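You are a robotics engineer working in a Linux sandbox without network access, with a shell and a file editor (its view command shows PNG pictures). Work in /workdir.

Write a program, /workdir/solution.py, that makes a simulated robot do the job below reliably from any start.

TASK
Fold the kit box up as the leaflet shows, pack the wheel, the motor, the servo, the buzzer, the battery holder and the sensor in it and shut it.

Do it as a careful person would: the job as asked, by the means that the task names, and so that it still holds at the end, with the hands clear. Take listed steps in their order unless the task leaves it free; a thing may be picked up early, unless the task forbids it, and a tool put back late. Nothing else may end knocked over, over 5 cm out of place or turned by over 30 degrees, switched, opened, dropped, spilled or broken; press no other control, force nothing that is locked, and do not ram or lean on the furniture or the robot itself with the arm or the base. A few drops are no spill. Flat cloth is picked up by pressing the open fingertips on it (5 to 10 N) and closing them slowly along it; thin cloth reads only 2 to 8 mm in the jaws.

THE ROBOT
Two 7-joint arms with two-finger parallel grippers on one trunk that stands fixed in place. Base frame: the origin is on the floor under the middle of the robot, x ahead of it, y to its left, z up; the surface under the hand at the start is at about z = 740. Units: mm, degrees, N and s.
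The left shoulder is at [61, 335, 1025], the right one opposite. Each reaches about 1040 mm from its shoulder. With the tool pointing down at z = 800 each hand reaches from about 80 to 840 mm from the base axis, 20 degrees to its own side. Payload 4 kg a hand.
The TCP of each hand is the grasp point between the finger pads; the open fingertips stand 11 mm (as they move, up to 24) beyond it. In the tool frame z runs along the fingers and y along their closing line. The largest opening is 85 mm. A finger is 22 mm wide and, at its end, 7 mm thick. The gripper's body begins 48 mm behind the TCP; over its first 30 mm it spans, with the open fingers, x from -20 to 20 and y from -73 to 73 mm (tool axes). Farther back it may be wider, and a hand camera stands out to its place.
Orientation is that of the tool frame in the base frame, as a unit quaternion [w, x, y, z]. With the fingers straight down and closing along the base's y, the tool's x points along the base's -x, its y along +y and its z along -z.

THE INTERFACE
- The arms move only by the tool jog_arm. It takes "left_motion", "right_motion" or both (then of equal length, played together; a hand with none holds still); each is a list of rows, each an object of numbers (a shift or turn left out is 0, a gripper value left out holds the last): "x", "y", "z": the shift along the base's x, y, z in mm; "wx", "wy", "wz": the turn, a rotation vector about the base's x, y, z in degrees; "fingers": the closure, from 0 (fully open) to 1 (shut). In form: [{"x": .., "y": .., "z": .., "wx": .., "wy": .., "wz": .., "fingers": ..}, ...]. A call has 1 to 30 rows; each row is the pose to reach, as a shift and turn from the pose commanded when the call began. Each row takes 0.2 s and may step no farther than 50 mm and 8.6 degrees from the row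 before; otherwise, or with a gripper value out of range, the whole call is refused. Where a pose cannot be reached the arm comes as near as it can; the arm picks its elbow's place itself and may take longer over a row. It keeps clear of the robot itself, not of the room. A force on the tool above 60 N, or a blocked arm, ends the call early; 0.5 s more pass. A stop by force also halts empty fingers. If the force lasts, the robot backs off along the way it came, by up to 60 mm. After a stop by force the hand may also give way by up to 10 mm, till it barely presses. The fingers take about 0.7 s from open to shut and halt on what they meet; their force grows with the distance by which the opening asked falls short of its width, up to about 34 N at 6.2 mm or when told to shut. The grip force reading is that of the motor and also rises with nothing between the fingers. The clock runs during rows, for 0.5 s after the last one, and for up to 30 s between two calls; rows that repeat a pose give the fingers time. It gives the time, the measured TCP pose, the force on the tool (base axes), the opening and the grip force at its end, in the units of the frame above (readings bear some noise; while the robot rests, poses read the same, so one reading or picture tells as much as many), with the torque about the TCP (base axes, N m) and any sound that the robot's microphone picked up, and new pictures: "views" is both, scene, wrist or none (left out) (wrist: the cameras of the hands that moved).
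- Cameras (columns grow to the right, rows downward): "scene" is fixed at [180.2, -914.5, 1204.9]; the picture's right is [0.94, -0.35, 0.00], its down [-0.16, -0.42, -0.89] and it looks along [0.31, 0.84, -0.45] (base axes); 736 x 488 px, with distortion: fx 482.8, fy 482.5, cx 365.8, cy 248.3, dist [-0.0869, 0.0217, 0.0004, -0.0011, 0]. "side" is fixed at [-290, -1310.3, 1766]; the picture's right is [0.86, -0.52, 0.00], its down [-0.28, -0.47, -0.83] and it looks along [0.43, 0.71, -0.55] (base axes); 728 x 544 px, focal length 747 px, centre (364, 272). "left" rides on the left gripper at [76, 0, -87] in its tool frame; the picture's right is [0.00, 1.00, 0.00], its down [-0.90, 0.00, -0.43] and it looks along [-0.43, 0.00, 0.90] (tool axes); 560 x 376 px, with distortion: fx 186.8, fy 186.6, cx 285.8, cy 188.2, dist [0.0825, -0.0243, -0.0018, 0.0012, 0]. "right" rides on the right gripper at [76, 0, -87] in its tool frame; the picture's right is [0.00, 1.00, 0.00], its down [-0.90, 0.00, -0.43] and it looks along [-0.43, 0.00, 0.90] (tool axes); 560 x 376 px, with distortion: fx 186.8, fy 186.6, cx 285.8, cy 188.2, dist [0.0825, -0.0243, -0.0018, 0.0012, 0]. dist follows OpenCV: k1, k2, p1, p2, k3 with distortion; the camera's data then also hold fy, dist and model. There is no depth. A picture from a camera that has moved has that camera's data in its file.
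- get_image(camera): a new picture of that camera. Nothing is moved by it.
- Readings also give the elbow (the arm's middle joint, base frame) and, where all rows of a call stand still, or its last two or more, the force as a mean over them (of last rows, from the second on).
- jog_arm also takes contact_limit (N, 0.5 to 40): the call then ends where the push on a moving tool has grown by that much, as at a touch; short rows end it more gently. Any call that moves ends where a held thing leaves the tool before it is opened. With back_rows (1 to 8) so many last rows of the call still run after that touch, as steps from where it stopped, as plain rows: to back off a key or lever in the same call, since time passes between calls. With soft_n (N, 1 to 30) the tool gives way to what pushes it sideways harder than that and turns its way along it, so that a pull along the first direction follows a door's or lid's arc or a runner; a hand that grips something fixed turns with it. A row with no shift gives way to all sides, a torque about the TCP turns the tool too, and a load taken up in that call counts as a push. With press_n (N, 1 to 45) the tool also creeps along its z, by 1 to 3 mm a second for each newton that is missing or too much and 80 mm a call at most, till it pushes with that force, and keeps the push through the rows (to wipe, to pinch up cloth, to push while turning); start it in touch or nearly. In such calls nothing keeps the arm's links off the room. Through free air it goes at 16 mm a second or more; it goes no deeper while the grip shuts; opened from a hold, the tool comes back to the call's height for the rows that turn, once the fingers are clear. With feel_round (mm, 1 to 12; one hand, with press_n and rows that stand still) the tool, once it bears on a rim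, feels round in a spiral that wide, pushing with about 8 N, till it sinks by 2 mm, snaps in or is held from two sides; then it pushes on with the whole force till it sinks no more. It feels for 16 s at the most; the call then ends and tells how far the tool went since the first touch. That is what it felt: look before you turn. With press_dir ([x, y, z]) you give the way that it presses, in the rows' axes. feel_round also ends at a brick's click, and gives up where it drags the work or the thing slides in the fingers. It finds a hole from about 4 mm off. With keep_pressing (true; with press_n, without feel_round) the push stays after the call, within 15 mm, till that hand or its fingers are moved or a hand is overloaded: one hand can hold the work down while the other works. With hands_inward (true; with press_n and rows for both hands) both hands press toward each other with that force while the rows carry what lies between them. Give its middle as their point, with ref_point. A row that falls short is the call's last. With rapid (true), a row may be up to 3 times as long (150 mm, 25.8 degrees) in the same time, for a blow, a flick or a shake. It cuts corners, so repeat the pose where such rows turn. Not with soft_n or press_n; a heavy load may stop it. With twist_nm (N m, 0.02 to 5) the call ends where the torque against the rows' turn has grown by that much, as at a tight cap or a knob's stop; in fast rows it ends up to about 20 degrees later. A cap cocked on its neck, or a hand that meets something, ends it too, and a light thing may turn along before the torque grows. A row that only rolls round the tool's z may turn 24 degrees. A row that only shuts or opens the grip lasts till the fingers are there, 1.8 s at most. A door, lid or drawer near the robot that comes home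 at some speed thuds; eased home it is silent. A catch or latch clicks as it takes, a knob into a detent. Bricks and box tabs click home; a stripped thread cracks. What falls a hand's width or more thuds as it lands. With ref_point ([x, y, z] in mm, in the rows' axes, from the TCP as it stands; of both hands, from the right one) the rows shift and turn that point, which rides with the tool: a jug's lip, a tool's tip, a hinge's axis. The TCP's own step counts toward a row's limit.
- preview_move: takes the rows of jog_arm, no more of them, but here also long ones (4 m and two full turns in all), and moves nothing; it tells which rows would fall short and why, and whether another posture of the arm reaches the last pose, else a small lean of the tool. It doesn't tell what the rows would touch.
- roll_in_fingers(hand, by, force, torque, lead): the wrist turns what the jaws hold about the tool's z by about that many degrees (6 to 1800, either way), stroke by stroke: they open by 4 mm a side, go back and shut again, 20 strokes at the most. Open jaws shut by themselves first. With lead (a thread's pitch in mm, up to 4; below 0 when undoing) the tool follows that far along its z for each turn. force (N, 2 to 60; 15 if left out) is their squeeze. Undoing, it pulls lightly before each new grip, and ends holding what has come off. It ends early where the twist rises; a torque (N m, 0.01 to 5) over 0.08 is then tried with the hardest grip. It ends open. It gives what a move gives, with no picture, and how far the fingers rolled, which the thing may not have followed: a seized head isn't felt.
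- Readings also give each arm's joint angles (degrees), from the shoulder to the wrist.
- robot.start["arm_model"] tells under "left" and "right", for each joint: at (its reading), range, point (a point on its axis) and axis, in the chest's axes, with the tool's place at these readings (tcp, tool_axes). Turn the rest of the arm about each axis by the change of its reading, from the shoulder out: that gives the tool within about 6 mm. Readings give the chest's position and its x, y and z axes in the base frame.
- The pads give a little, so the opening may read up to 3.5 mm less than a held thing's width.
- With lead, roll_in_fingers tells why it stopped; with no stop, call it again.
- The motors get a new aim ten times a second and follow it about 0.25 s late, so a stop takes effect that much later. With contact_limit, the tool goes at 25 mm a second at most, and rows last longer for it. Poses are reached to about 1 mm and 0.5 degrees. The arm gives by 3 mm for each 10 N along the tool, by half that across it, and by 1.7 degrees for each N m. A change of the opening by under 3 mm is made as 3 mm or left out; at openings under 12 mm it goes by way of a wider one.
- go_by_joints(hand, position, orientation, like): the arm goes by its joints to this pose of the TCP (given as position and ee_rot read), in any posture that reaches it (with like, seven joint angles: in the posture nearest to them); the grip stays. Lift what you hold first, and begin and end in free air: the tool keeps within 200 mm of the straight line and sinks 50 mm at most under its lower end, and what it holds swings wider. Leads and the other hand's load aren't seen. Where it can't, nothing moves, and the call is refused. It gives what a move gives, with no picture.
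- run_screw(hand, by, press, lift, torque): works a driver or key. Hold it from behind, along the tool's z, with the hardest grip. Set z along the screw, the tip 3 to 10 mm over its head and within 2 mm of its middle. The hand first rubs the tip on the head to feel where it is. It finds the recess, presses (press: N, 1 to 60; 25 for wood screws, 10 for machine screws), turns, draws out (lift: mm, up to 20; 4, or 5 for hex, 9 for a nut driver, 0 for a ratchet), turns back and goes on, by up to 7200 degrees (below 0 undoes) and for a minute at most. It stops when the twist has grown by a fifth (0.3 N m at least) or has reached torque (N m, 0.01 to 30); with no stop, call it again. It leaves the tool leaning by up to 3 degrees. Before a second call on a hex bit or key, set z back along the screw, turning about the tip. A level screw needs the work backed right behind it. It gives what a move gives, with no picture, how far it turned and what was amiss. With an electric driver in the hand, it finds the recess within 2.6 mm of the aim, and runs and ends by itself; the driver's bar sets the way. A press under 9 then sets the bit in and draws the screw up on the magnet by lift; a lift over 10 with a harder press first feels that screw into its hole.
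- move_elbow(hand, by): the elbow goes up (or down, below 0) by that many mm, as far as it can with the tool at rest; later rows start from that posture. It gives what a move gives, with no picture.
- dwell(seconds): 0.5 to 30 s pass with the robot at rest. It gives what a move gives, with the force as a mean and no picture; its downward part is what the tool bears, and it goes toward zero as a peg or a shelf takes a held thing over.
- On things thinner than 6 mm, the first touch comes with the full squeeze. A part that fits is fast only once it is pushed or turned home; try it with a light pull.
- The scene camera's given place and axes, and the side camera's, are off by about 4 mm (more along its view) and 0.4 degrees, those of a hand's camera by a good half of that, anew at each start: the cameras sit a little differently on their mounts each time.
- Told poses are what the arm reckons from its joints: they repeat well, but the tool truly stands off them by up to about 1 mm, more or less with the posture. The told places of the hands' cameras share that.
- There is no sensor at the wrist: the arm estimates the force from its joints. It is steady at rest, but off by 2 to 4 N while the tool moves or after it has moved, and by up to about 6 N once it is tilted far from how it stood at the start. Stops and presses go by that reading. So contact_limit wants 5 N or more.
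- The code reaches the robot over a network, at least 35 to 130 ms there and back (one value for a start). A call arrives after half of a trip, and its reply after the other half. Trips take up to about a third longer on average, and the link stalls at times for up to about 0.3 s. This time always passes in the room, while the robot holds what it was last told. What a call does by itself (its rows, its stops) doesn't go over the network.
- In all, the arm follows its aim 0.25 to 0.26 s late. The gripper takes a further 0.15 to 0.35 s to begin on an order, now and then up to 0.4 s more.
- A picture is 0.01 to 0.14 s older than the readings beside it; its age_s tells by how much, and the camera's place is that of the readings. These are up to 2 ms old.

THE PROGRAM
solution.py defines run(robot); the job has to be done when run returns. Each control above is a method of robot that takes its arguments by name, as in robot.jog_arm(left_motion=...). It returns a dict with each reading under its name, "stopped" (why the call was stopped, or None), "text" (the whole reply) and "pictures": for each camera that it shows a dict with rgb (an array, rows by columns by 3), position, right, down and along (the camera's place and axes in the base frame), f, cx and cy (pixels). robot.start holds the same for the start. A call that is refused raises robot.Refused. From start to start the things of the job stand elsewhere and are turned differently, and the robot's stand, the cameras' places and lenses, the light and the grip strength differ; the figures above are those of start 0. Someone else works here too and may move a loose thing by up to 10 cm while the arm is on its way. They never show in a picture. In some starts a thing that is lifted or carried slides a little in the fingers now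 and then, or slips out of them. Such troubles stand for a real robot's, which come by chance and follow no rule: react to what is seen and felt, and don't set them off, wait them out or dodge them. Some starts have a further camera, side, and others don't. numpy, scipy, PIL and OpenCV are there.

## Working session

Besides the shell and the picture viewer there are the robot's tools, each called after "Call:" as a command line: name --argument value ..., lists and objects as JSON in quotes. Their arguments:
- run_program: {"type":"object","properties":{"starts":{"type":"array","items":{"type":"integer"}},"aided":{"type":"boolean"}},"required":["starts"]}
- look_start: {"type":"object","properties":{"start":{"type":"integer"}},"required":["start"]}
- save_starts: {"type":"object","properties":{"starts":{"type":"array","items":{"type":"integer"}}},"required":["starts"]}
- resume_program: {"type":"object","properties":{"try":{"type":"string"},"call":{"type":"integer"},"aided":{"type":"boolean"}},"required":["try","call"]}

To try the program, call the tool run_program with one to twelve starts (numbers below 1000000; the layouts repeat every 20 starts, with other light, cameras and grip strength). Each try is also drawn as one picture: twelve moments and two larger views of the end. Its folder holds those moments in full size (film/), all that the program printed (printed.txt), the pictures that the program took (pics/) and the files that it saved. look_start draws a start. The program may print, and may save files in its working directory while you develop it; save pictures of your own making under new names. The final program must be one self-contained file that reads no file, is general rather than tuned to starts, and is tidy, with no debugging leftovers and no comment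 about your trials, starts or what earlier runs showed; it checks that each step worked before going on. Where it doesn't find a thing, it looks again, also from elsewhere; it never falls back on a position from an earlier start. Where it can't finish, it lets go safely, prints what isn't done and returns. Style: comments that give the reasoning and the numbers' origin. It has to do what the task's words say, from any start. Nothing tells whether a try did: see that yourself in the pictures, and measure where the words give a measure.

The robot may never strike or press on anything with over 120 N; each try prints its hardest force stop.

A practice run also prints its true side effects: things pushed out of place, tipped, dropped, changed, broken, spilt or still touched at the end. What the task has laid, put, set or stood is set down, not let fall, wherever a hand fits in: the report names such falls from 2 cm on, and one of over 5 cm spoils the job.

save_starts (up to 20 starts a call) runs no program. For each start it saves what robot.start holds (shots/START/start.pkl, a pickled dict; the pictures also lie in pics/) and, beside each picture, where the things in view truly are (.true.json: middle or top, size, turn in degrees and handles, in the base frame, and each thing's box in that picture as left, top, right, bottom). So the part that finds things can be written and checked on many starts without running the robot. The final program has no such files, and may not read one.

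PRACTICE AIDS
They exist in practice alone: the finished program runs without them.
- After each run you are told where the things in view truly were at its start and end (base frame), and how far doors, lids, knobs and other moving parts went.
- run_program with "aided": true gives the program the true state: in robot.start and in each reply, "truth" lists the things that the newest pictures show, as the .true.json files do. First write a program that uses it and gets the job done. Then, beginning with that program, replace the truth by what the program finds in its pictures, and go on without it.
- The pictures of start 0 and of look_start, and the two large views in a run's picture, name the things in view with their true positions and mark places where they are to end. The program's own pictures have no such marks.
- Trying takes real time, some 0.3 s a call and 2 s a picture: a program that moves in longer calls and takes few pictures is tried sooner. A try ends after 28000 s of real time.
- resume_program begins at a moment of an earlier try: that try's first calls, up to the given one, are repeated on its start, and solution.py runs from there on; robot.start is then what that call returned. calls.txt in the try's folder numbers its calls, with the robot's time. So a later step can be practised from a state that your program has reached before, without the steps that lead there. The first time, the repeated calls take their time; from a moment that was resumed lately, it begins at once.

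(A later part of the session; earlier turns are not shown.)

```bash
cd /workdir; python3 - <<'E'
import json,pickle
from PIL import Image
names=set()
for s in range(20):
    T={}
    for c in ['scene','left','right','side']:
        d=json.load(open(f'shots/{s}/pics/000_{c}.true.json'))
        T.update({t['name']:t for t in d['things']})
    names|=set(T)
    st=pickle.load(open(f'shots/{s}/start.pkl','rb'))
    print(s,[(k,t.get('centre'),t.get('size'),t.get('yaw')) for k,t in T.items() if 'size' in t and ('box' in k or 'board' in k)],'| L',st['left_position'],'R',st['right_position'], len(T), st['pictures']['scene']['position'])
print(names)
for k in range(2):
    W=Image.new('RGB',(490*4,325*3))
    for i in range(10):
        im=Image.open(f'shots/{k*10+i}/pics/000_scene.png'); 
        W.paste(im.resize((490,325),Image.LANCZOS),((i%4)*490,(i//4)*325))
    W.save(f'v/m{k}.png')
E
```

```text
0 [('kit box', [449.0, -160.0, 741.0], [193.0, 183.0, 3.0], 172.0), ('kit box inside', None, [166.0, 146.0], 172.0), ('goods board', [545.0, 233.0, 744.0], [170.0, 290.0, 9.0], -114.0)] | L [487.9, 394.0, 998.5] R [374.1, -41.1, 1027.7] 16 [ 180.2 -914.5 1204.9]
1 [('kit box', [423.0, -122.0, 741.0], [193.0, 183.0, 3.0], 162.0), ('kit box inside', None, [166.0, 146.0], 162.0)] | L [427.9, 420.3, 1072.3] R [373.9, -35.4, 1023.9] 16 [ 860.9 -846.  1220.4]
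2 [('kit box', [467.0, -45.0, 741.0], [193.0, 183.0, 3.0], 165.0), ('kit box inside', None, [166.0, 146.0], 165.0)] | L [500.9, 426.1, 1053.6] R [376.4, -5.5, 980.7] 16 [  11.  -808.6 1077.1]
3 [('kit box', [512.0, -100.0, 741.0], [193.0, 183.0, 3.0], -167.0), ('kit box inside', None, [166.0, 146.0], -167.0), ('goods board', [506.0, 289.0, 744.0], [170.0, 290.0, 9.0], 89.0)] | L [491.9, 372.2, 1015.8] R [536.5, -86.0, 976.7] 16 [ -28.1 -818.3 1260. ]
4 [('kit box', [517.0, -138.0, 741.0], [193.0, 183.0, 3.0], 178.0), ('kit box inside', None, [166.0, 146.0], 178.0), ('goods board', [513.0, 237.0, 744.0], [170.0, 290.0, 9.0], -112.0)] | L [535.4, 325.6, 1001.0] R [450.7, -90.2, 1059.8] 16 [ 135.1 -897.8 1218.8]
5 [('kit box', [447.0, -119.0, 741.0], [193.0, 183.0, 3.0], 173.0), ('kit box inside', None, [166.0, 146.0], 173.0), ('goods board', [488.0, 213.0, 744.0], [170.0, 290.0, 9.0], -94.0)] | L [461.1, 286.5, 1053.3] R [454.3, -68.3, 1054.5] 16 [  14.2 -794.6 1257.3]
6 [('kit box', [454.0, -112.0, 741.0], [193.0, 183.0, 3.0], -158.0), ('kit box inside', None, [166.0, 146.0], -158.0), ('goods board', [542.0, 246.0, 744.0], [170.0, 290.0, 9.0], 157.0)] | L [489.3, 386.6, 1059.3] R [376.0, -6.9, 1016.7] 16 [  69.9 -853.4 1256.3]
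7 [('kit box', [488.0, -133.0, 741.0], [193.0, 183.0, 3.0], -162.0), ('kit box inside', None, [166.0, 146.0], -162.0), ('goods board', [479.0, 282.0, 744.0], [170.0, 290.0, 9.0], 168.0)] | L [409.4, 407.3, 1009.2] R [376.0, -3.9, 991.9] 16 [ -27.8 -882.5 1175.6]
8 [('kit box', [527.0, -113.0, 741.0], [193.0, 183.0, 3.0], -175.0), ('kit box inside', None, [166.0, 146.0], -175.0), ('goods board', [522.0, 272.0, 744.0], [170.0, 290.0, 9.0], 69.0)] | L [476.6, 406.6, 1035.6] R [448.7, -101.5, 1042.8] 16 [ 374.5 -969.6 1089.8]
9 [('kit box', [462.0, -133.0, 741.0], [193.0, 183.0, 3.0], 175.0), ('kit box inside', None, [166.0, 146.0], 175.0), ('box leaflet', [750.0, -75.0, 873.0], [420.0, 193.0, 265.0], -96.0)] | L [466.0, 419.4, 1052.2] R [536.1, -88.3, 1020.0] 16 [ 521.1 -919.9 1258.4]
10 [('kit box', [521.0, -98.0, 741.0], [193.0, 183.0, 3.0], 179.0), ('kit box inside', None, [166.0, 146.0], 179.0), ('goods board', [514.0, 237.0, 744.0], [170.0, 290.0, 9.0], -77.0)] | L [469.8, 401.9, 1055.2] R [372.8, -53.1, 1040.5] 16 [ -10.4 -769.5 1161.3]
11 [('kit box', [477.0, -133.0, 741.0], [193.0, 183.0, 3.0], 159.0), ('kit box inside', None, [166.0, 146.0], 159.0), ('goods board', [551.0, 284.0, 744.0], [170.0, 290.0, 9.0], 130.0)] | L [470.7, 414.6, 978.9] R [374.5, -37.9, 1061.8] 16 [ 108.5 -836.9 1273.2]
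12 [('kit box', [398.0, -117.0, 741.0], [193.0, 183.0, 3.0], 180.0), ('kit box inside', None, [166.0, 146.0], 180.0), ('box leaflet', [702.0, -98.0, 873.0], [420.0, 193.0, 265.0], -80.0)] | L [463.2, 422.6, 1076.8] R [537.2, -81.5, 1010.8] 16 [   81.3 -1631.1  1381. ]
13 [('kit box', [454.0, -43.0, 741.0], [193.0, 183.0, 3.0], 161.0), ('kit box inside', None, [166.0, 146.0], 161.0)] | L [420.4, 464.7, 1079.1] R [371.7, 55.8, 985.6] 16 [ 107.5 -785.  1207.6]
14 [('kit box', [441.0, -39.0, 741.0], [193.0, 183.0, 3.0], -173.0), ('kit box inside', None, [166.0, 146.0], -173.0), ('goods board', [460.0, 377.0, 744.0], [170.0, 290.0, 9.0], -144.0)] | L [438.5, 448.4, 1046.8] R [370.6, 64.1, 973.9] 16 [ 621.1 -894.  1041.1]
15 [('kit box', [412.0, -80.0, 741.0], [193.0, 183.0, 3.0], -164.0), ('kit box inside', None, [166.0, 146.0], -164.0), ('goods board', [418.0, 225.0, 744.0], [170.0, 290.0, 9.0], -90.0)] | L [393.3, 375.5, 1004.7] R [373.5, -44.4, 1046.2] 16 [ 250.4 -960.9 1121.5]
16 [('kit box', [382.0, -95.0, 741.0], [193.0, 183.0, 3.0], 168.0), ('kit box inside', None, [166.0, 146.0], 168.0)] | L [489.1, 392.2, 1051.1] R [375.2, -21.1, 1018.4] 16 [  271.4 -1252.8  1297. ]
17 [('kit box', [458.0, -98.0, 741.0], [193.0, 183.0, 3.0], -179.0), ('kit box inside', None, [166.0, 146.0], -179.0)] | L [441.9, 396.8, 1071.2] R [452.0, -85.1, 1039.6] 16 [  88.8 -882.9 1035.6]
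18 [('kit box', [376.0, -79.0, 741.0], [193.0, 183.0, 3.0], -179.0), ('kit box inside', None, [166.0, 146.0], -179.0)] | L [468.0, 416.6, 1069.7] R [375.6, -23.0, 994.2] 16 [ 441.2 -907.1 1106.2]
19 [('kit box', [419.0, -126.0, 741.0], [193.0, 183.0, 3.0], -168.0), ('kit box inside', None, [166.0, 146.0], -168.0), ('goods board', [429.0, 273.0, 744.0], [170.0, 290.0, 9.0], -16.0)] | L [490.8, 390.5, 983.2] R [373.6, -43.4, 1081.0] 16 [ 172.  -957.6 1172.2]
{'wheel', 'battery holder', 'goods board', 'kit box front wall', 'kit box right front ear', 'kit box right back ear', 'motor', 'kit box wall top', 'kit box', 'kit box right side', 'kit box back wall', 'servo', 'kit box left back ear', 'box leaflet', 'kit box inside', 'kit box left front ear', 'sensor', 'buzzer', 'kit box inner wall', 'kit box left side'}
```

View /workdir/v/m0.png

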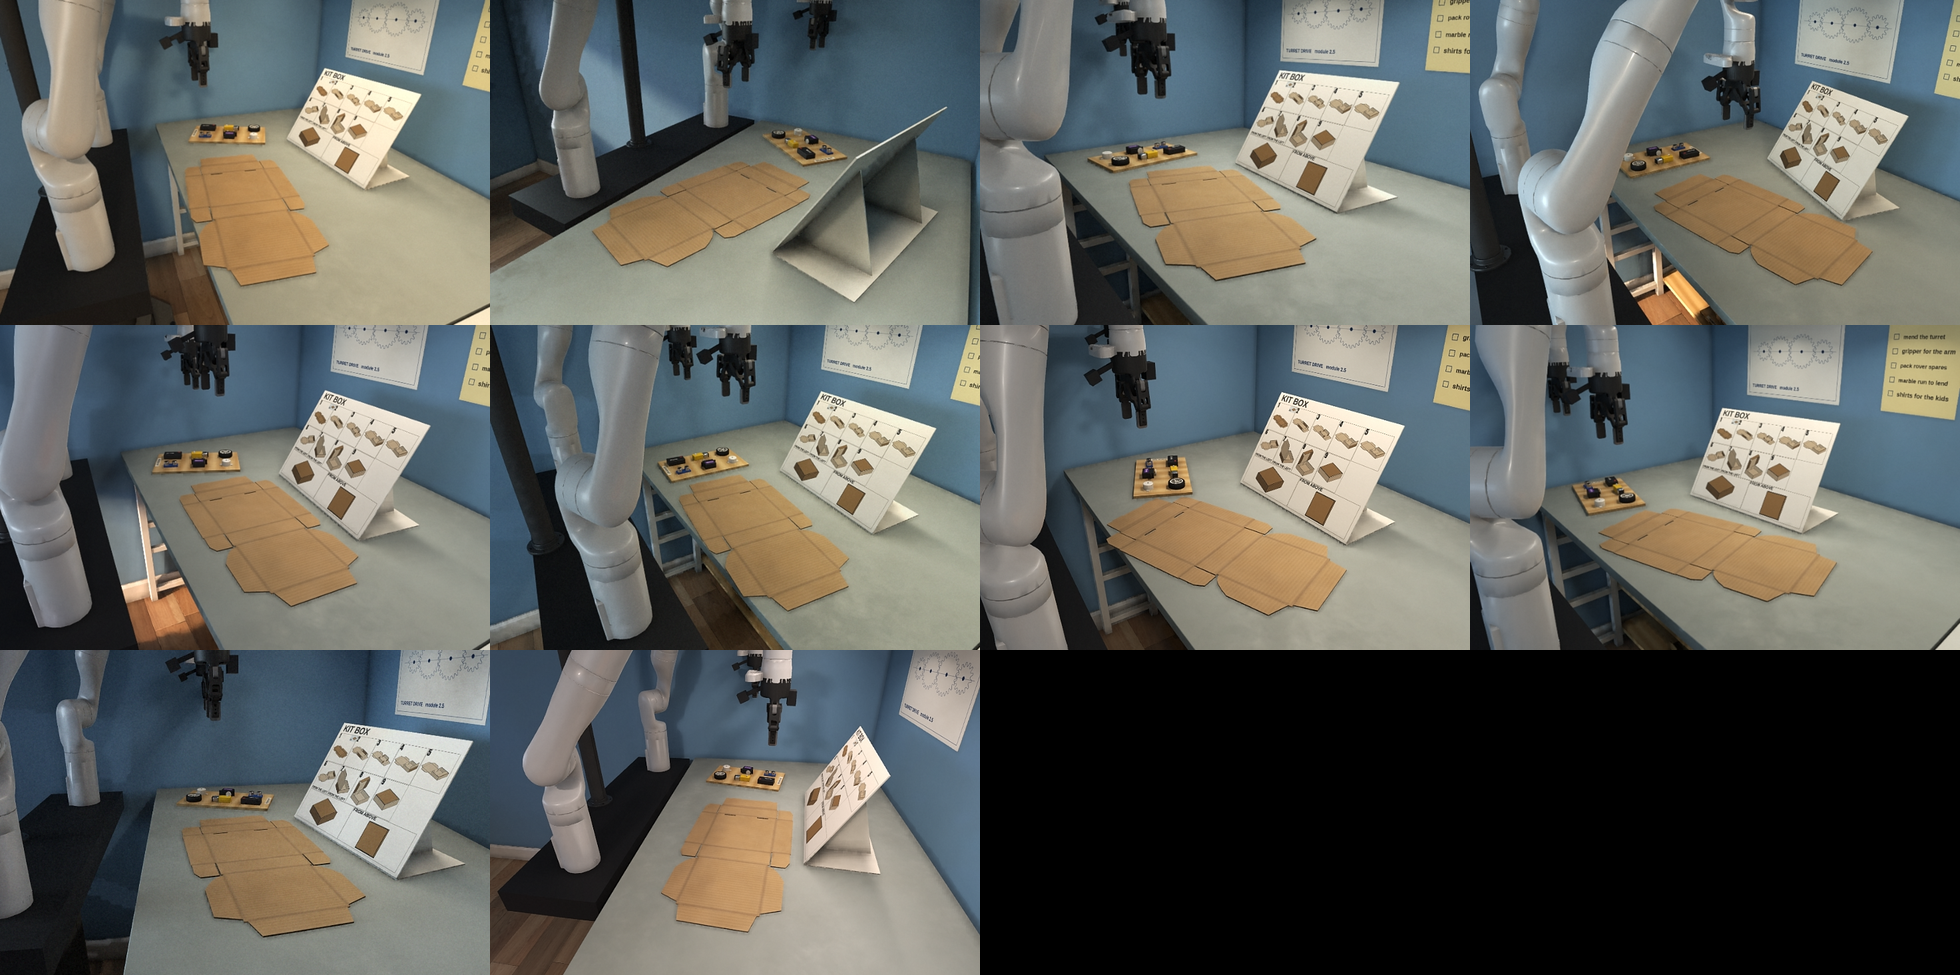

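View /workdir/v/m1.png

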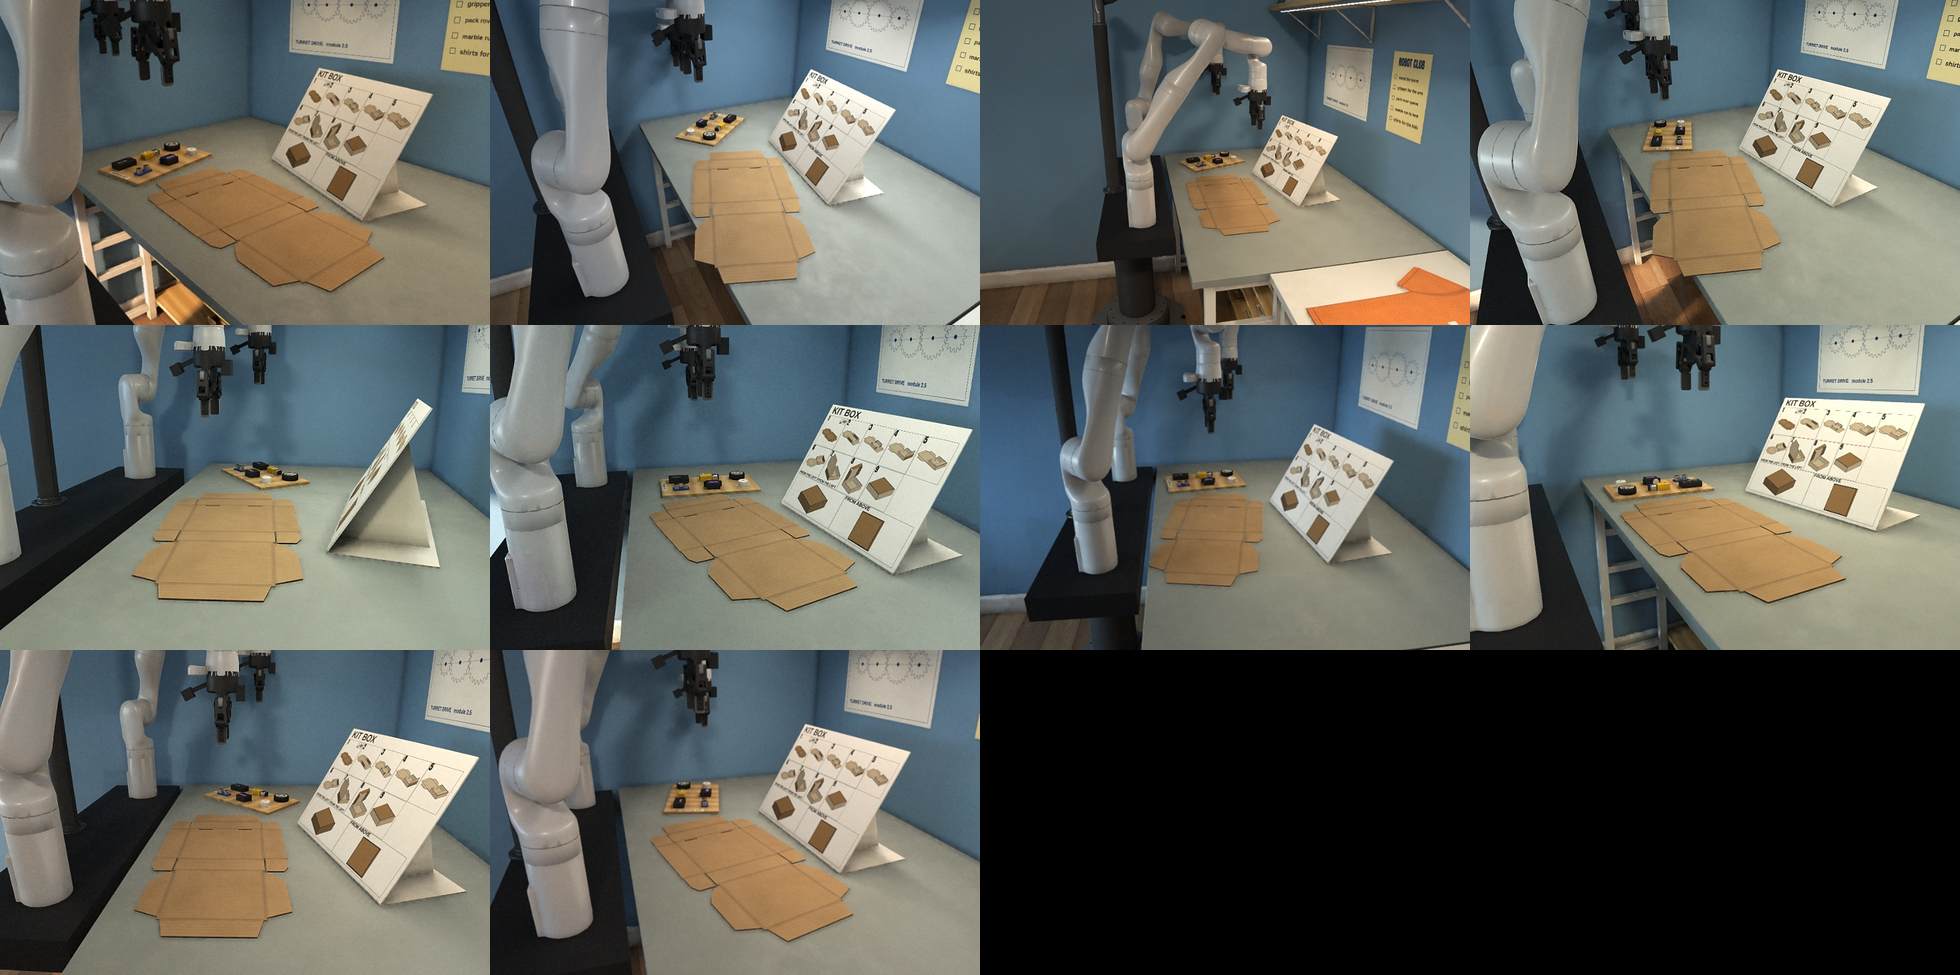

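```bash
cd /workdir; mkdir -p dev; cat > dev/lib0.py <<'E'
import numpy as np, cv2, json, pickle
from scipy.spatial.transform import Rotation as Rot

def quat2R(q):
    return Rot.from_quat([q[1],q[2],q[3],q[0]]).as_matrix()
def R2quat(R):
    q=Rot.from_matrix(R).as_quat(); return [float(q[3]),float(q[0]),float(q[1]),float(q[2])]
def rx(a): return Rot.from_euler('x',a,degrees=True).as_matrix()
def ry(a): return Rot.from_euler('y',a,degrees=True).as_matrix()
def rz(a): return Rot.from_euler('z',a,degrees=True).as_matrix()
DOWN=np.diag([-1.,1,-1])
V=lambda *a: np.array(a,float)

class Bot:
    def __init__(s,robot):
        s.r=robot; s.last=robot.start
        s.cmd={h:(np.array(robot.start[h+'_position'],float),quat2R(robot.start[h+'_ee_rot'])) for h in('left','right')}
        s.fing={h:None for h in ('left','right')}
    def pose(s,h): return np.array(s.last[h+'_position'],float),quat2R(s.last[h+'_ee_rot'])
    def go(s,left=None,right=None,step=40,astep=7,**kw):
        """left/right: list of waypoints (p,R[,fingers])"""
        W={h:w for h,w in(('left',left),('right',right)) if w}
        n=len(next(iter(W.values())))
        cur={h:s.cmd[h] for h in W}; rows={h:[] for h in W}
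        for i in range(n):
            k=1
            for h in W:
                p,R=W[h][i][:2]
                k=max(k,int(np.ceil(np.linalg.norm(p-cur[h][0])/step)),int(np.ceil(np.degrees(Rot.from_matrix(R@cur[h][1].T).magnitude())/astep)))
            for h in W:
                p,R=W[h][i][:2]; f=W[h][i][2] if len(W[h][i])>2 else None
                rv=Rot.from_matrix(R@cur[h][1].T).as_rotvec()
                for j in range(1,k+1):
                    rows[h].append((cur[h][0]+(p-cur[h][0])*j/k,Rot.from_rotvec(rv*j/k).as_matrix()@cur[h][1],f))
                cur[h]=(np.array(p,float),R)
        N=len(rows[next(iter(W))])
        for a in range(0,N,30):
            arg={}
            for h in W:
                p0,R0=s.cmd[h]; L=[]
                for p,R,f in rows[h][a:a+30]:
                    d=p-p0; w=np.degrees(Rot.from_matrix(R@R0.T).as_rotvec())
                    r=dict(x=float(d[0]),y=float(d[1]),z=float(d[2]),wx=float(w[0]),wy=float(w[1]),wz=float(w[2]))
                    if f is not None: r['fingers']=float(f)
                    L.append(r)
                arg[h+'_motion']=L
            k2=dict(kw)
            if a+30<N: k2.pop('views',None)
            s.last=s.r.jog_arm(**arg,**k2)
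            for h in W: s.cmd[h]=rows[h][a:a+30][-1][:2]
            if s.last['stopped']:
                print('STOP',s.last['stopped'])
                for h in W: s.cmd[h]=s.pose(h)
                break
        return s.last
    def show(s,tag=''):
        for h in('left','right'):
            p,R=s.pose(h)
            print(tag,h,'t',s.last['t'],np.round(p,1),'err',np.round(p-s.cmd[h][0],1),round(np.degrees(Rot.from_matrix(R@s.cmd[h][1].T).magnitude()),1),'F',s.last[h+'_ft_force'],'gap',s.last[h+'_finger_gap'],'q',s.last[h+'_joint angles'])
E
cat > dev/e1.py <<'E'
def run(robot):
    b=Bot(robot)
    print(json.dumps(robot.start.get('truth'),default=str)[:6000])
    # leaflet: start 12
    c=V(702,-98,873); n=rz(10)@V(-np.cos(np.radians(33)),0,np.sin(np.radians(33)))
    side=rz(10)@V(0,1,0); up=np.cross(n,-side); up=up*np.sign(up[2])
    def campose(target,dist,n):
        along=-n
        R=rz(10)@ry(-32)@DOWN
        return target+n*dist-R@V(76,0,-87),R
    for du,dv,dist in [(0,0,260),(130,40,165),(0,40,165),(-130,40,165),(-130,-30,165),(0,-30,165),(130,-30,165)]:
        p,R=campose(c+side*du+up*dv,dist,n)
        b.go(right=[(p,R)]); b.show()
        pic=robot.get_image(camera='right')
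    print(pic['text'])
    print(pic.keys())
    B=rz(0)
    for x,y,z in [(398+76-60,-117,900),(398+76-60,-300,900),(398+76-60,30,900),(398+76-60,-10,830),(398+76-120,-117,830),(398+76-120,-230,830),(398+76-120,-350,830)]:
        R=ry(25)@DOWN
        p=V(x-16,y,z+90)-R@V(76,0,-87)
        b.go(right=[(p,R)]); b.show()
        pic=robot.get_image(camera='right')
    r=robot.dwell(seconds=1); print(r['text']); print(json.dumps(r.get('truth'),default=str)[:6000])
    robot.get_image(camera='scene')
E
cat > mk <<'E'
#!/bin/bash
cd /workdir; cat "$@" > solution.py; python3 -m py_compile solution.py
E
chmod +x mk; ./mk dev/lib0.py dev/e1.py
```

```text
(no output)
```

Call:
run_program --starts '[12]' --aided true

```text
start 12: the program ran to its end; ended at 24 s after 30 calls; force stops 0; side effects: none; picture: runs/002_start12/film.png
truly, at the start (base frame, mm): kit box middle [398.0, -117.0, 741.0], turned 180.0 degrees; wheel middle [494.0, 358.0, 758.0], turned -69.0 degrees; kit box inside top [398.0, -119.0, 743.0], turned 180.0 degrees; motor middle [409.0, 323.0, 760.0], turned 23.0 degrees; servo middle [438.0, 249.0, 759.0], turned 18.0 degrees; buzzer middle [525.0, 280.0, 758.0], turned 16.0 degrees; battery holder middle [320.0, 287.0, 758.0], turned 19.0 degrees; sensor middle [349.0, 213.0, 758.0], turned 24.0 degrees; box leaflet middle [702.0, -98.0, 873.0], turned -80.0 degrees; kit box left side middle [521.0, -118.0, 741.0], turned to 0.0 degrees (shut 90.0, open 0.0); kit box left front ear middle [521.0, 0.0, 741.0], turned to -0.0 degrees (shut 90.0, open 0.0); kit box left back ear middle [521.0, -235.0, 741.0], turned to 0.0 degrees (shut 90.0, open 0.0); kit box front wall middle [398.0, 1.0, 741.0], turned to -0.0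 degrees (shut 90.0, open 0.0); kit box wall top middle [399.0, 31.0, 741.0], turned to -0.0 degrees (shut 90.0, open 0.0); kit box inner wall middle [399.0, 60.0, 741.0], turned to -0.0 degrees (shut 90.0, open 0.0); kit box back wall middle [398.0, -236.0, 741.0], turned to -0.0 degrees (shut 90.0, open 0.0)
truly, at the end (base frame, mm): kit box middle [398.0, -117.0, 741.0], turned 180.0 degrees; wheel middle [494.0, 358.0, 758.0], turned -69.0 degrees; kit box inside top [398.0, -119.0, 743.0], turned 180.0 degrees; motor middle [409.0, 323.0, 760.0], turned 23.0 degrees; servo middle [438.0, 249.0, 759.0], turned 18.0 degrees; buzzer middle [525.0, 280.0, 758.0], turned 16.0 degrees; battery holder middle [320.0, 287.0, 758.0], turned 19.0 degrees; sensor middle [349.0, 213.0, 758.0], turned 24.0 degrees; kit box lid middle [398.0, -349.0, 741.0], turned to 0.0 degrees (shut 90.0, open 0.0); kit box right lid wing middle [285.0, -352.0, 741.0], turned to 0.0 degrees (shut 90.0, open 0.0); kit box lid flap middle [398.0, -457.0, 741.0], turned to 0.0 degrees (shut 90.0, open 0.0); kit box back wall middle [398.0, -236.0, 741.0], turned to -0.0 degrees (shut 90.0, open 0.0); kit box left lid wing middle [511.0, -352.0, 741.0], turned to 0.0 degrees (shut 90.0, open 0.0); kit box right back ear middle [275.0, -235.0, 741.0], turned to 0.0 degrees (shut 90.0, open 0.0); kit box left back ear middle [521.0, -235.0, 741.0], turned to 0.0 degrees (shut 90.0, open 0.0); kit box right side middle [275.0, -117.0, 741.0], turned to 0.0 degrees (shut 90.0, open 0.0)
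truly, parts that move: kit box left side turns from 90 (shut) to 0 (open) degrees: 0 at the start, 0 to 0 on the way, 0 at the end; kit box left front ear turns from 90 (shut) to 0 (open) degrees: -0 at the start, -0 to -0 on the way, -0 at the end; kit box left back ear turns from 90 (shut) to 0 (open) degrees: 0 at the start, 0 to 0 on the way, 0 at the end; kit box front wall turns from 90 (shut) to 0 (open) degrees: -0 at the start, -0 to -0 on the way, -0 at the end; kit box wall top turns from 90 (shut) to 0 (open) degrees: -0 at the start, -0 to -0 on the way, -0 at the end; kit box inner wall turns from 90 (shut) to 0 (open) degrees: -0 at the start, -0 to -0 on the way, -0 at the end; kit box back wall turns from 90 (shut) to 0 (open) degrees: -0 at the start, -0 to -0 on the way, -0 at the end; kit box left lid wing turns from 90 (shut) to 0 (open) degrees: 0 at the start, 0 to 0 on the way, 0 at the end
, "size": [50.0, 50.0, 18.0], "yaw": -69.0, "tilt": 0, "foot_top_z": [749.0, 767.0]}, {"name": "kit box inside", "top": [398.0, -119.0, 743.0], "size": [166.0, 146.0], "yaw": 180.0}, {"name": "motor", "centre": [409.0, 323.0, 760.0], "size": [61.0, 22.0, 23.0], "yaw": 23.0, "tilt": 0, "foot_top_z": [749.0, 772.0]}, {"name": "servo", "centre": [438.0, 249.0, 759.0], "size": [54.0, 42.0, 20.0], "yaw": 18.0, "tilt": 0, "foot_top_z": [749.0, 769.0]}, {"name": "buzzer", "centre": [525.0, 280.0, 758.0], "size": [44.0, 30.0, 18.0], "yaw": 16.0, "tilt": 0, "foot_top_z": [749.0, 767.0]}, {"name": "battery holder", "centre": [320.0, 287.0, 758.0], "size": [62.0, 34.0, 18.0], "yaw": 19.0, "tilt": 0, "foot_top_z": [749.0, 767.0]}, {"name": "sensor", "centre": [349.0, 213.0, 758.0], "size": [48.0, 22.0, 18.0], "yaw": 24.0, "tilt": 0, "foot_top_z": [749.0, 767.0]}, {"name":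 "kit box lid", "centre": [398.0, -349.0, 741.0], "moves": "turns", "axis": [-1.0, 0.0, 0.0], "pivot": [398.0, -262.0, 741.0], "now": 0.0, "shut_open": [90.0, 0.0]}, {"name": "kit box right lid wing", "centre": [285.0, -352.0, 741.0], "handles": [[269.0, -364.0, 741.0]], "moves": "turns", "axis": [0.0, 1.0, 0.0], "pivot": [306.0, -349.0, 741.0], "now": 0.0, "shut_open": [90.0, 0.0]}, {"name": "kit box lid flap", "centre": [398.0, -457.0, 741.0], "handles": [[398.0, -472.0, 741.0]], "moves": "turns", "axis": [-1.0, 0.0, 0.0], "pivot": [398.0, -435.0, 741.0], "now": 0.0, "shut_open": [90.0, 0.0]}, {"name": "kit box back wall", "centre": [398.0, -236.0, 741.0], "moves": "turns", "axis": [-1.0, 0.0, 0.0], "pivot": [398.0, -209.0, 741.0], "now": -0.0, "shut_open": [90.0, 0.0]}, {"name": "kit box left lid wing", "centre": [511.0, -352.0, 741.0], "handles": [[527.0, -365.0, 741.0]], "moves": "turns", "axis": [0.0, -1.0, 0.0], "pivot": [490.0, -349.0, 741.0], "now": 0.0, "shut_open": [90.0, 0.0]}, {"name": "kit box right back ear", "centre": [275.0, -235.0, 741.0], "handles": [[279.0, -258.0, 741.0]], "moves": "turns", "axis": [-1.0, 0.0, 0.0], "pivot": [274.0, -205.0, 741.0], "now": 0.0, "shut_open": [90.0, 0.0]}, {"name": "kit box left back ear", "centre": [521.0, -235.0, 741.0], "handles": [[511.0, -258.0, 741.0]], "moves": "turns", "axis": [-1.0, 0.0, 0.0], "pivot": [522.0, -206.0, 741.0], "now": 0.0, "shut_open": [90.0, 0.0]}, {"name": "kit box right side", "centre": [275.0, -117.0, 741.0], "moves": "turns", "axis": [0.0, 1.0, 0.0], "pivot": [302.0, -117.0, 741.0], "now": 0.0, "shut_open": [90.0, 0.0]}]
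```

```bash
cd /workdir; ls runs/002_start12 runs/002_start12/pics; cat runs/002_start12/calls.txt | head; grep -v '^\[{' runs/002_start12/printed.txt | cut -c1-250 | head -70; python3 - <<'E'
from PIL import Image
import glob
fs=sorted(glob.glob('runs/002_start12/pics/*right.png'))
print(fs)
E
```

```text
runs/002_start12:
calls.txt
film
film.png
pics
printed.txt
solution.py

runs/002_start12/pics:
000_left.json
000_left.png
000_right.json
000_right.png
000_scene.json
000_scene.png
000_side.json
000_side.png
002_right.json
002_right.png
004_right.json
004_right.png
006_right.json
006_right.png
009_right.json
009_right.png
011_right.json
011_right.png
013_right.json
013_right.png
015_right.json
015_right.png
018_right.json
018_right.png
020_right.json
020_right.png
022_right.json
022_right.png
025_right.json
025_right.png
027_right.json
027_right.png
029_right.json
029_right.png
031_right.json
031_right.png
034_scene.json
034_scene.png
1 1.6 s jog_arm
2 1.7 s get_image
3 3.3 s jog_arm
4 3.3 s get_image
5 4.8 s jog_arm
6 4.9 s get_image
7 6.3 s jog_arm
8 6.4 s get_image
9 7.3 s jog_arm
10 7.4 s get_image
 left t 1.6 [ 463.2  422.6 1076.7] err [ 0.   0.  -0.1] 0.1 F [0.2, -0.7, -0.2] gap 85.1 q [34.0, 22.9, 70.1, 86.0, -21.5, 86.0, -143.9]
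 right t 1.6 [ 596.1 -116.3  980.9] err [-0.   0.4 -0.2] 0.3 F [2.1, 1.3, 2.3] gap 85.1 q [7.9, 24.0, -25.3, 100.8, 39.3, 32.0, 132.6]
 left t 3.3 [ 463.2  422.6 1076.9] err [0.  0.  0.1] 0.1 F [-0.8, 1.2, 0.8] gap 85.1 q [34.1, 22.9, 70.1, 86.0, -21.5, 86.0, -144.0]
 right t 3.3 [673.3  28.9 963.3] err [-0.2 -0.1  0.4] 0.5 F [1.8, -0.4, 2.5] gap 85.1 q [24.3, 42.3, -22.8, 71.7, 42.7, 46.2, 128.1]
 left t 4.8 [ 463.2  422.6 1076.8] err [0. 0. 0.] 0.0 F [-1.0, 1.1, 1.2] gap 85.1 q [34.0, 22.9, 70.1, 86.0, -21.5, 86.0, -143.9]
 right t 4.8 [695.4 -98.5 963.2] err [-0.7  0.5  0.3] 0.3 F [0.0, 0.6, 1.3] gap 85.1 q [7.4, 37.2, -26.5, 82.9, 40.8, 36.9, 137.8]
 left t 6.3 [ 463.2  422.6 1076.8] err [0. 0. 0.] 0.0 F [-0.3, 1.1, -0.7] gap 85.1 q [34.0, 22.9, 70.1, 86.0, -21.5, 86.0, -143.9]
 right t 6.3 [ 717.9 -227.4  963.7] err [-0.7 -0.3  0.8] 0.2 F [1.9, 0.5, 3.1] gap 85.1 q [-11.0, 36.8, -32.2, 85.6, 35.5, 33.2, 154.5]
 left t 7.3 [ 463.2  422.6 1076.8] err [0. 0. 0.] 0.0 F [-0.1, 1.2, -0.9] gap 85.1 q [34.1, 22.9, 70.1, 86.0, -21.5, 86.0, -144.0]
 right t 7.3 [ 680.2 -233.5  904.9] err [-0.9  0.2  0.7] 0.3 F [2.5, 0.5, 3.6] gap 85.1 q [-7.8, 35.8, -24.5, 98.4, 41.5, 19.9, 145.8]
 left t 8.8 [ 463.2  422.6 1076.9] err [0.  0.  0.1] 0.1 F [-0.3, 1.1, -0.8] gap 85.1 q [34.1, 22.9, 70.1, 86.0, -21.5, 86.0, -144.0]
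 right t 8.8 [ 659.2 -106.6  904.3] err [ 0.7 -0.9  0.1] 0.1 F [1.4, -0.2, 2.4] gap 85.1 q [13.6, 36.1, -16.1, 95.2, 44.9, 24.3, 128.4]
 left t 10.2 [ 463.3  422.6 1076.8] err [0.1 0.  0. ] 0.1 F [0.1, 1.8, -1.0] gap 85.1 q [34.1, 22.9, 70.1, 86.0, -21.5, 86.0, -144.0]
 right t 10.2 [636.2  22.2 904.1] err [ 0.3 -0.2 -0.1] 0.1 F [3.5, -0.3, 2.9] gap 85.1 q [30.6, 40.7, -12.3, 85.0, 44.3, 33.2, 118.8]
taken
dict_keys(['stopped', 'text', 'taken', 'truth', 'pictures'])
 left t 12.7 [ 463.2  422.6 1076.9] err [0.  0.  0.1] 0.0 F [0.6, 0.7, -0.9] gap 85.1 q [34.1, 22.9, 70.1, 86.0, -21.5, 86.0, -144.0]
 right t 12.7 [ 429.7 -116.6  879.2] err [-0.4  0.4  0.2] 0.5 F [0.4, 1.0, 1.9] gap 85.1 q [5.4, 46.7, -31.9, 81.0, 9.2, 78.9, 143.8]
 left t 14.4 [ 463.3  422.4 1076.8] err [ 0.1 -0.2  0. ] 0.0 F [-0.4, -0.1, -0.9] gap 85.1 q [34.1, 22.9, 70.1, 86.0, -21.5, 86.0, -144.0]
 right t 14.4 [ 429.4 -300.6  879.4] err [-0.7 -0.6  0.4] 0.2 F [-1.5, 0.4, -0.5] gap 85.1 q [-14.7, 41.8, -29.7, 90.4, 14.1, 77.8, 161.2]
 left t 16.9 [ 463.2  422.7 1076.9] err [0.  0.1 0.1] 0.1 F [-0.2, -0.3, -0.2] gap 85.1 q [34.1, 22.9, 70.1, 86.0, -21.5, 86.0, -144.0]
 right t 16.9 [429.9  30.4 878.5] err [-0.2  0.4 -0.5] 0.3 F [-1.0, 0.3, -1.4] gap 85.1 q [22.5, 55.7, -31.2, 61.2, 7.8, 86.4, 132.6]
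 left t 18.1 [ 463.2  422.5 1076.9] err [ 0.  -0.1  0.1] 0.0 F [-0.3, -0.3, -0.3] gap 85.1 q [34.1, 22.9, 70.1, 86.0, -21.5, 86.1, -144.0]
 right t 18.1 [429.8 -10.1 808.7] err [-0.3 -0.1 -0.3] 0.2 F [-0.3, 0.5, 0.3] gap 85.1 q [17.8, 58.2, -30.6, 71.1, 10.1, 75.6, 136.0]
 left t 19.6 [ 463.2  422.4 1076.9] err [ 0.  -0.2  0.1] 0.1 F [-0.2, -0.6, -0.7] gap 85.1 q [34.0, 22.9, 70.1, 86.0, -21.5, 86.1, -144.0]
 right t 19.6 [ 370.1 -117.1  809.5] err [-0.  -0.1  0.5] 0.2 F [-0.2, 0.6, 0.6] gap 85.1 q [6.5, 47.9, -31.0, 96.2, 10.2, 62.7, 140.8]
 left t 20.8 [ 463.3  422.4 1076.9] err [ 0.1 -0.2  0.1] 0.0 F [0.9, -0.7, -1.8] gap 85.1 q [34.1, 22.9, 70.1, 86.0, -21.5, 86.1, -144.0]
 right t 20.8 [ 370.2 -230.6  809. ] err [ 0.1 -0.6 -0. ] 0.4 F [-2.4, 0.2, 1.3] gap 85.1 q [-7.5, 44.8, -30.5, 103.9, 14.3, 61.0, 150.5]
 left t 22.1 [ 463.3  422.5 1076.9] err [ 0.1 -0.1  0.1] 0.0 F [0.7, 0.9, -1.6] gap 85.1 q [34.0, 22.9, 70.1, 86.0, -21.5, 86.1, -144.0]
 right t 22.1 [ 369.9 -350.3  809. ] err [-0.2 -0.3 -0. ] 0.2 F [-2.8, -0.5, 0.4] gap 85.1 q [-22.0, 43.5, -28.8, 106.0, 19.6, 62.1, 162.4]
t: 23.7
left_position: [463.2, 422.7, 1076.9]
left_ee_rot: [0.001, 0.0, 1.0, 0.0]
left_ft_force: [0.1, 1.2, -1.5]
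left_mean force: [0.2, 1.1, -1.36]
left_torque: [-0.32, 0.04, 0.18]
left_finger_gap: 85.1
left_finger_force: 0.1
left_joint angles: [34.0, 22.9, 70.1, 86.0, -21.5, 86.0, -144.0]
left_elbow: [205.0, 242.9, 1409.9]
right_position: [369.9, -350.1, 808.9]
right_ee_rot: [-0.218, 0.0, 0.976, 0.0]
right_ft_force: [-2.6, 0.5, -0.3]
right_mean force: [-2.69, 0.59, -0.35]
right_torque: [-0.01, -0.26, -0.21]
right_finger_gap: 85.1
right_finger_force: 0.1
right_joint angles: [-21.8, 43.5, -28.7, 106.0, 19.8, 62.2, 162.1]
right_elbow: [325.0, -442.0, 1331.9]
chest position: [0.2, 0.0, 1024.7]
chest axes: [[1.0, 0.0, 0.0], [0.0, 1.0, 0.0], [0.0, 0.0, 1.0]]
['runs/002_start12/pics/000_right.png', 'runs/002_start12/pics/002_right.png', 'runs/002_start12/pics/004_right.png', 'runs/002_start12/pics/006_right.png', 'runs/002_start12/pics/009_right.png', 'runs/002_start12/pics/011_right.png', 'runs/002_start12/pics/013_right.png', 'runs/002_start12/pics/015_right.png', 'runs/002_start12/pics/018_right.png', 'runs/002_start12/pics/020_right.png', 'runs/002_start12/pics/022_right.png', 'runs/002_start12/pics/025_right.png', 'runs/002_start12/pics/027_right.png', 'runs/002_start12/pics/029_right.png', 'runs/002_start12/pics/031_right.png']
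```

```bash
cd /workdir; cat > dev/vis.py <<'E'
import numpy as np, cv2, json
from PIL import Image
def load(path):
    d=json.load(open(path.replace('.png','.json')))
    for k in('position','right','down','along'): d[k]=np.array(d[k],float)
    d['rgb']=np.array(Image.open(path).convert('RGB')); return d
def project(pic,P):
    P=np.asarray(P,float)-pic['position']
    z=P@pic['along']; x=P@pic['right']/z; y=P@pic['down']/z
    k1,k2,p1,p2,k3=pic.get('dist',[0]*5)
    r2=x*x+y*y; s=1+k1*r2+k2*r2**2+k3*r2**3
    xd=x*s+2*p1*x*y+p2*(r2+2*x*x); yd=y*s+p1*(r2+2*y*y)+2*p2*x*y
    u=pic['f']*xd+pic['cx']; v=pic.get('fy',pic['f'])*yd+pic['cy']
    bad=(z<=0)|(r2>3.3)
    return np.where(bad,-1e4,u),np.where(bad,-1e4,v)
def ortho(pic,o,ex,ey,w,h,res):
    """image: col along ex, row along ey, centred on o"""
    a,b=np.meshgrid((np.arange(int(w*res))-w*res/2+.5)/res,(np.arange(int(h*res))-h*res/2+.5)/res)
    P=np.asarray(o,float)+a[...,None]*np.asarray(ex,float)+b[...,None]*np.asarray(ey,float)
    u,v=project(pic,P)
    return cv2.remap(pic['rgb'],u.astype('f4'),v.astype('f4'),cv2.INTER_CUBIC)
E
python3 - <<'E'
import sys; sys.path.insert(0,'dev')
from vis import *
W=Image.new('RGB',(1800,1400))
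for i,n in enumerate([4,6,9,15,13,11]):
    im=Image.open(f'runs/002_start12/pics/{n:03d}_right.png').rotate(180).crop((130,110,430,376-10)).resize((600,512),Image.LANCZOS)
    W.paste(im,((i%3)*600,(i//3)*512))
W.crop((0,0,1800,1024)).save('v/a.png')
E
```

```text
(no output)
```

View /workdir/v/a.png

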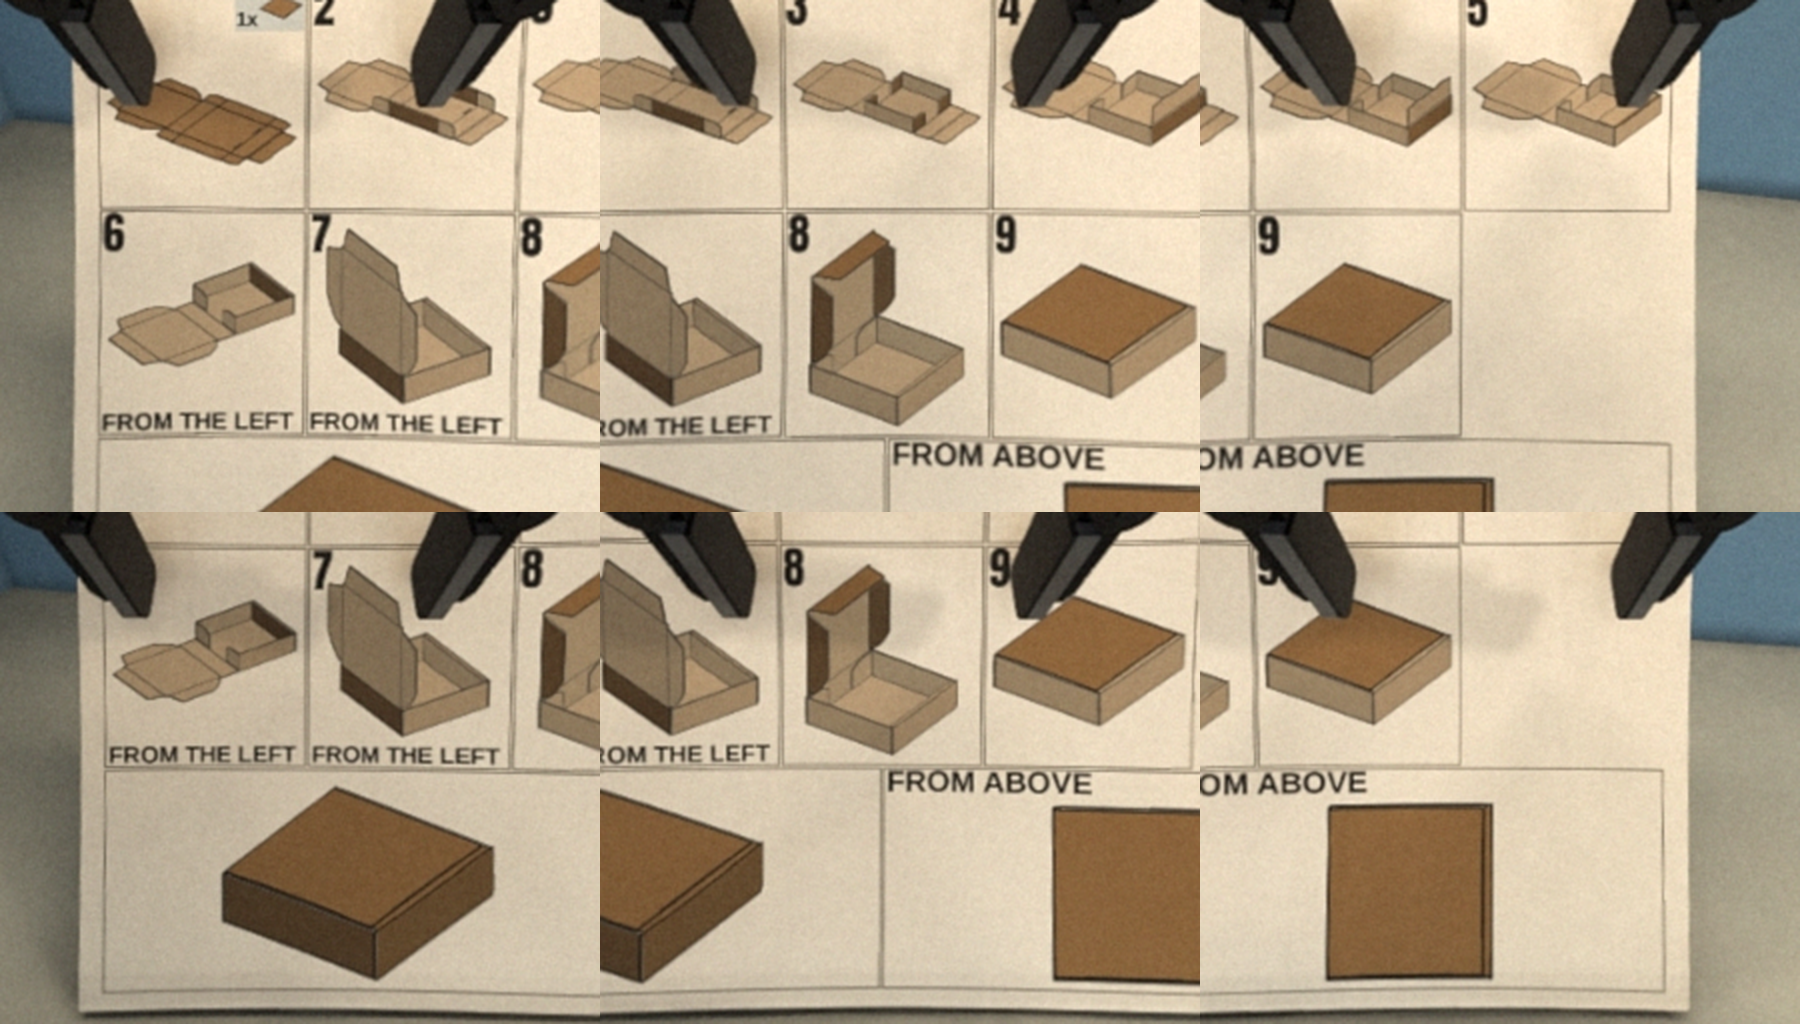

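```bash
cd /workdir; python3 - <<'E'
import sys; sys.path.insert(0,'dev')
from vis import *
res=2.8
ims=[]
for n in (20,22,18):
    p=load(f'runs/002_start12/pics/{n:03d}_right.png')
    ims.append(ortho(p,(398,-117-75,743),(0,1,0),(1,0,0),640,340,res))
W=ims[2].copy()
c=lambda y:int((y+75+320)*res)
W[:,:c(-110)]=ims[0][:,:c(-110)]; W[:,c(60):]=ims[1][:,c(60):]
for y in range(-380,240,20):
    cv2.line(W,(c(y),0),(c(y),12),(255,255,255),1); cv2.putText(W,str(y),(c(y)-15,25),0,.4,(255,255,255),1)
for x in range(-160,161,20):
    r=int((x+170)*res); cv2.line(W,(0,r),(12,r),(255,255,255),1); cv2.putText(W,str(x),(14,r+4),0,.4,(255,255,255),1)
Image.fromarray(W).save('v/a.png')
p=load(f'runs/002_start12/pics/025_right.png')
W=ortho(p,(398-40,-117+135,743),(0,1,0),(1,0,0),200,240,5)
Image.fromarray(W).save('v/b.png')
E
```

```text
(no output)
```

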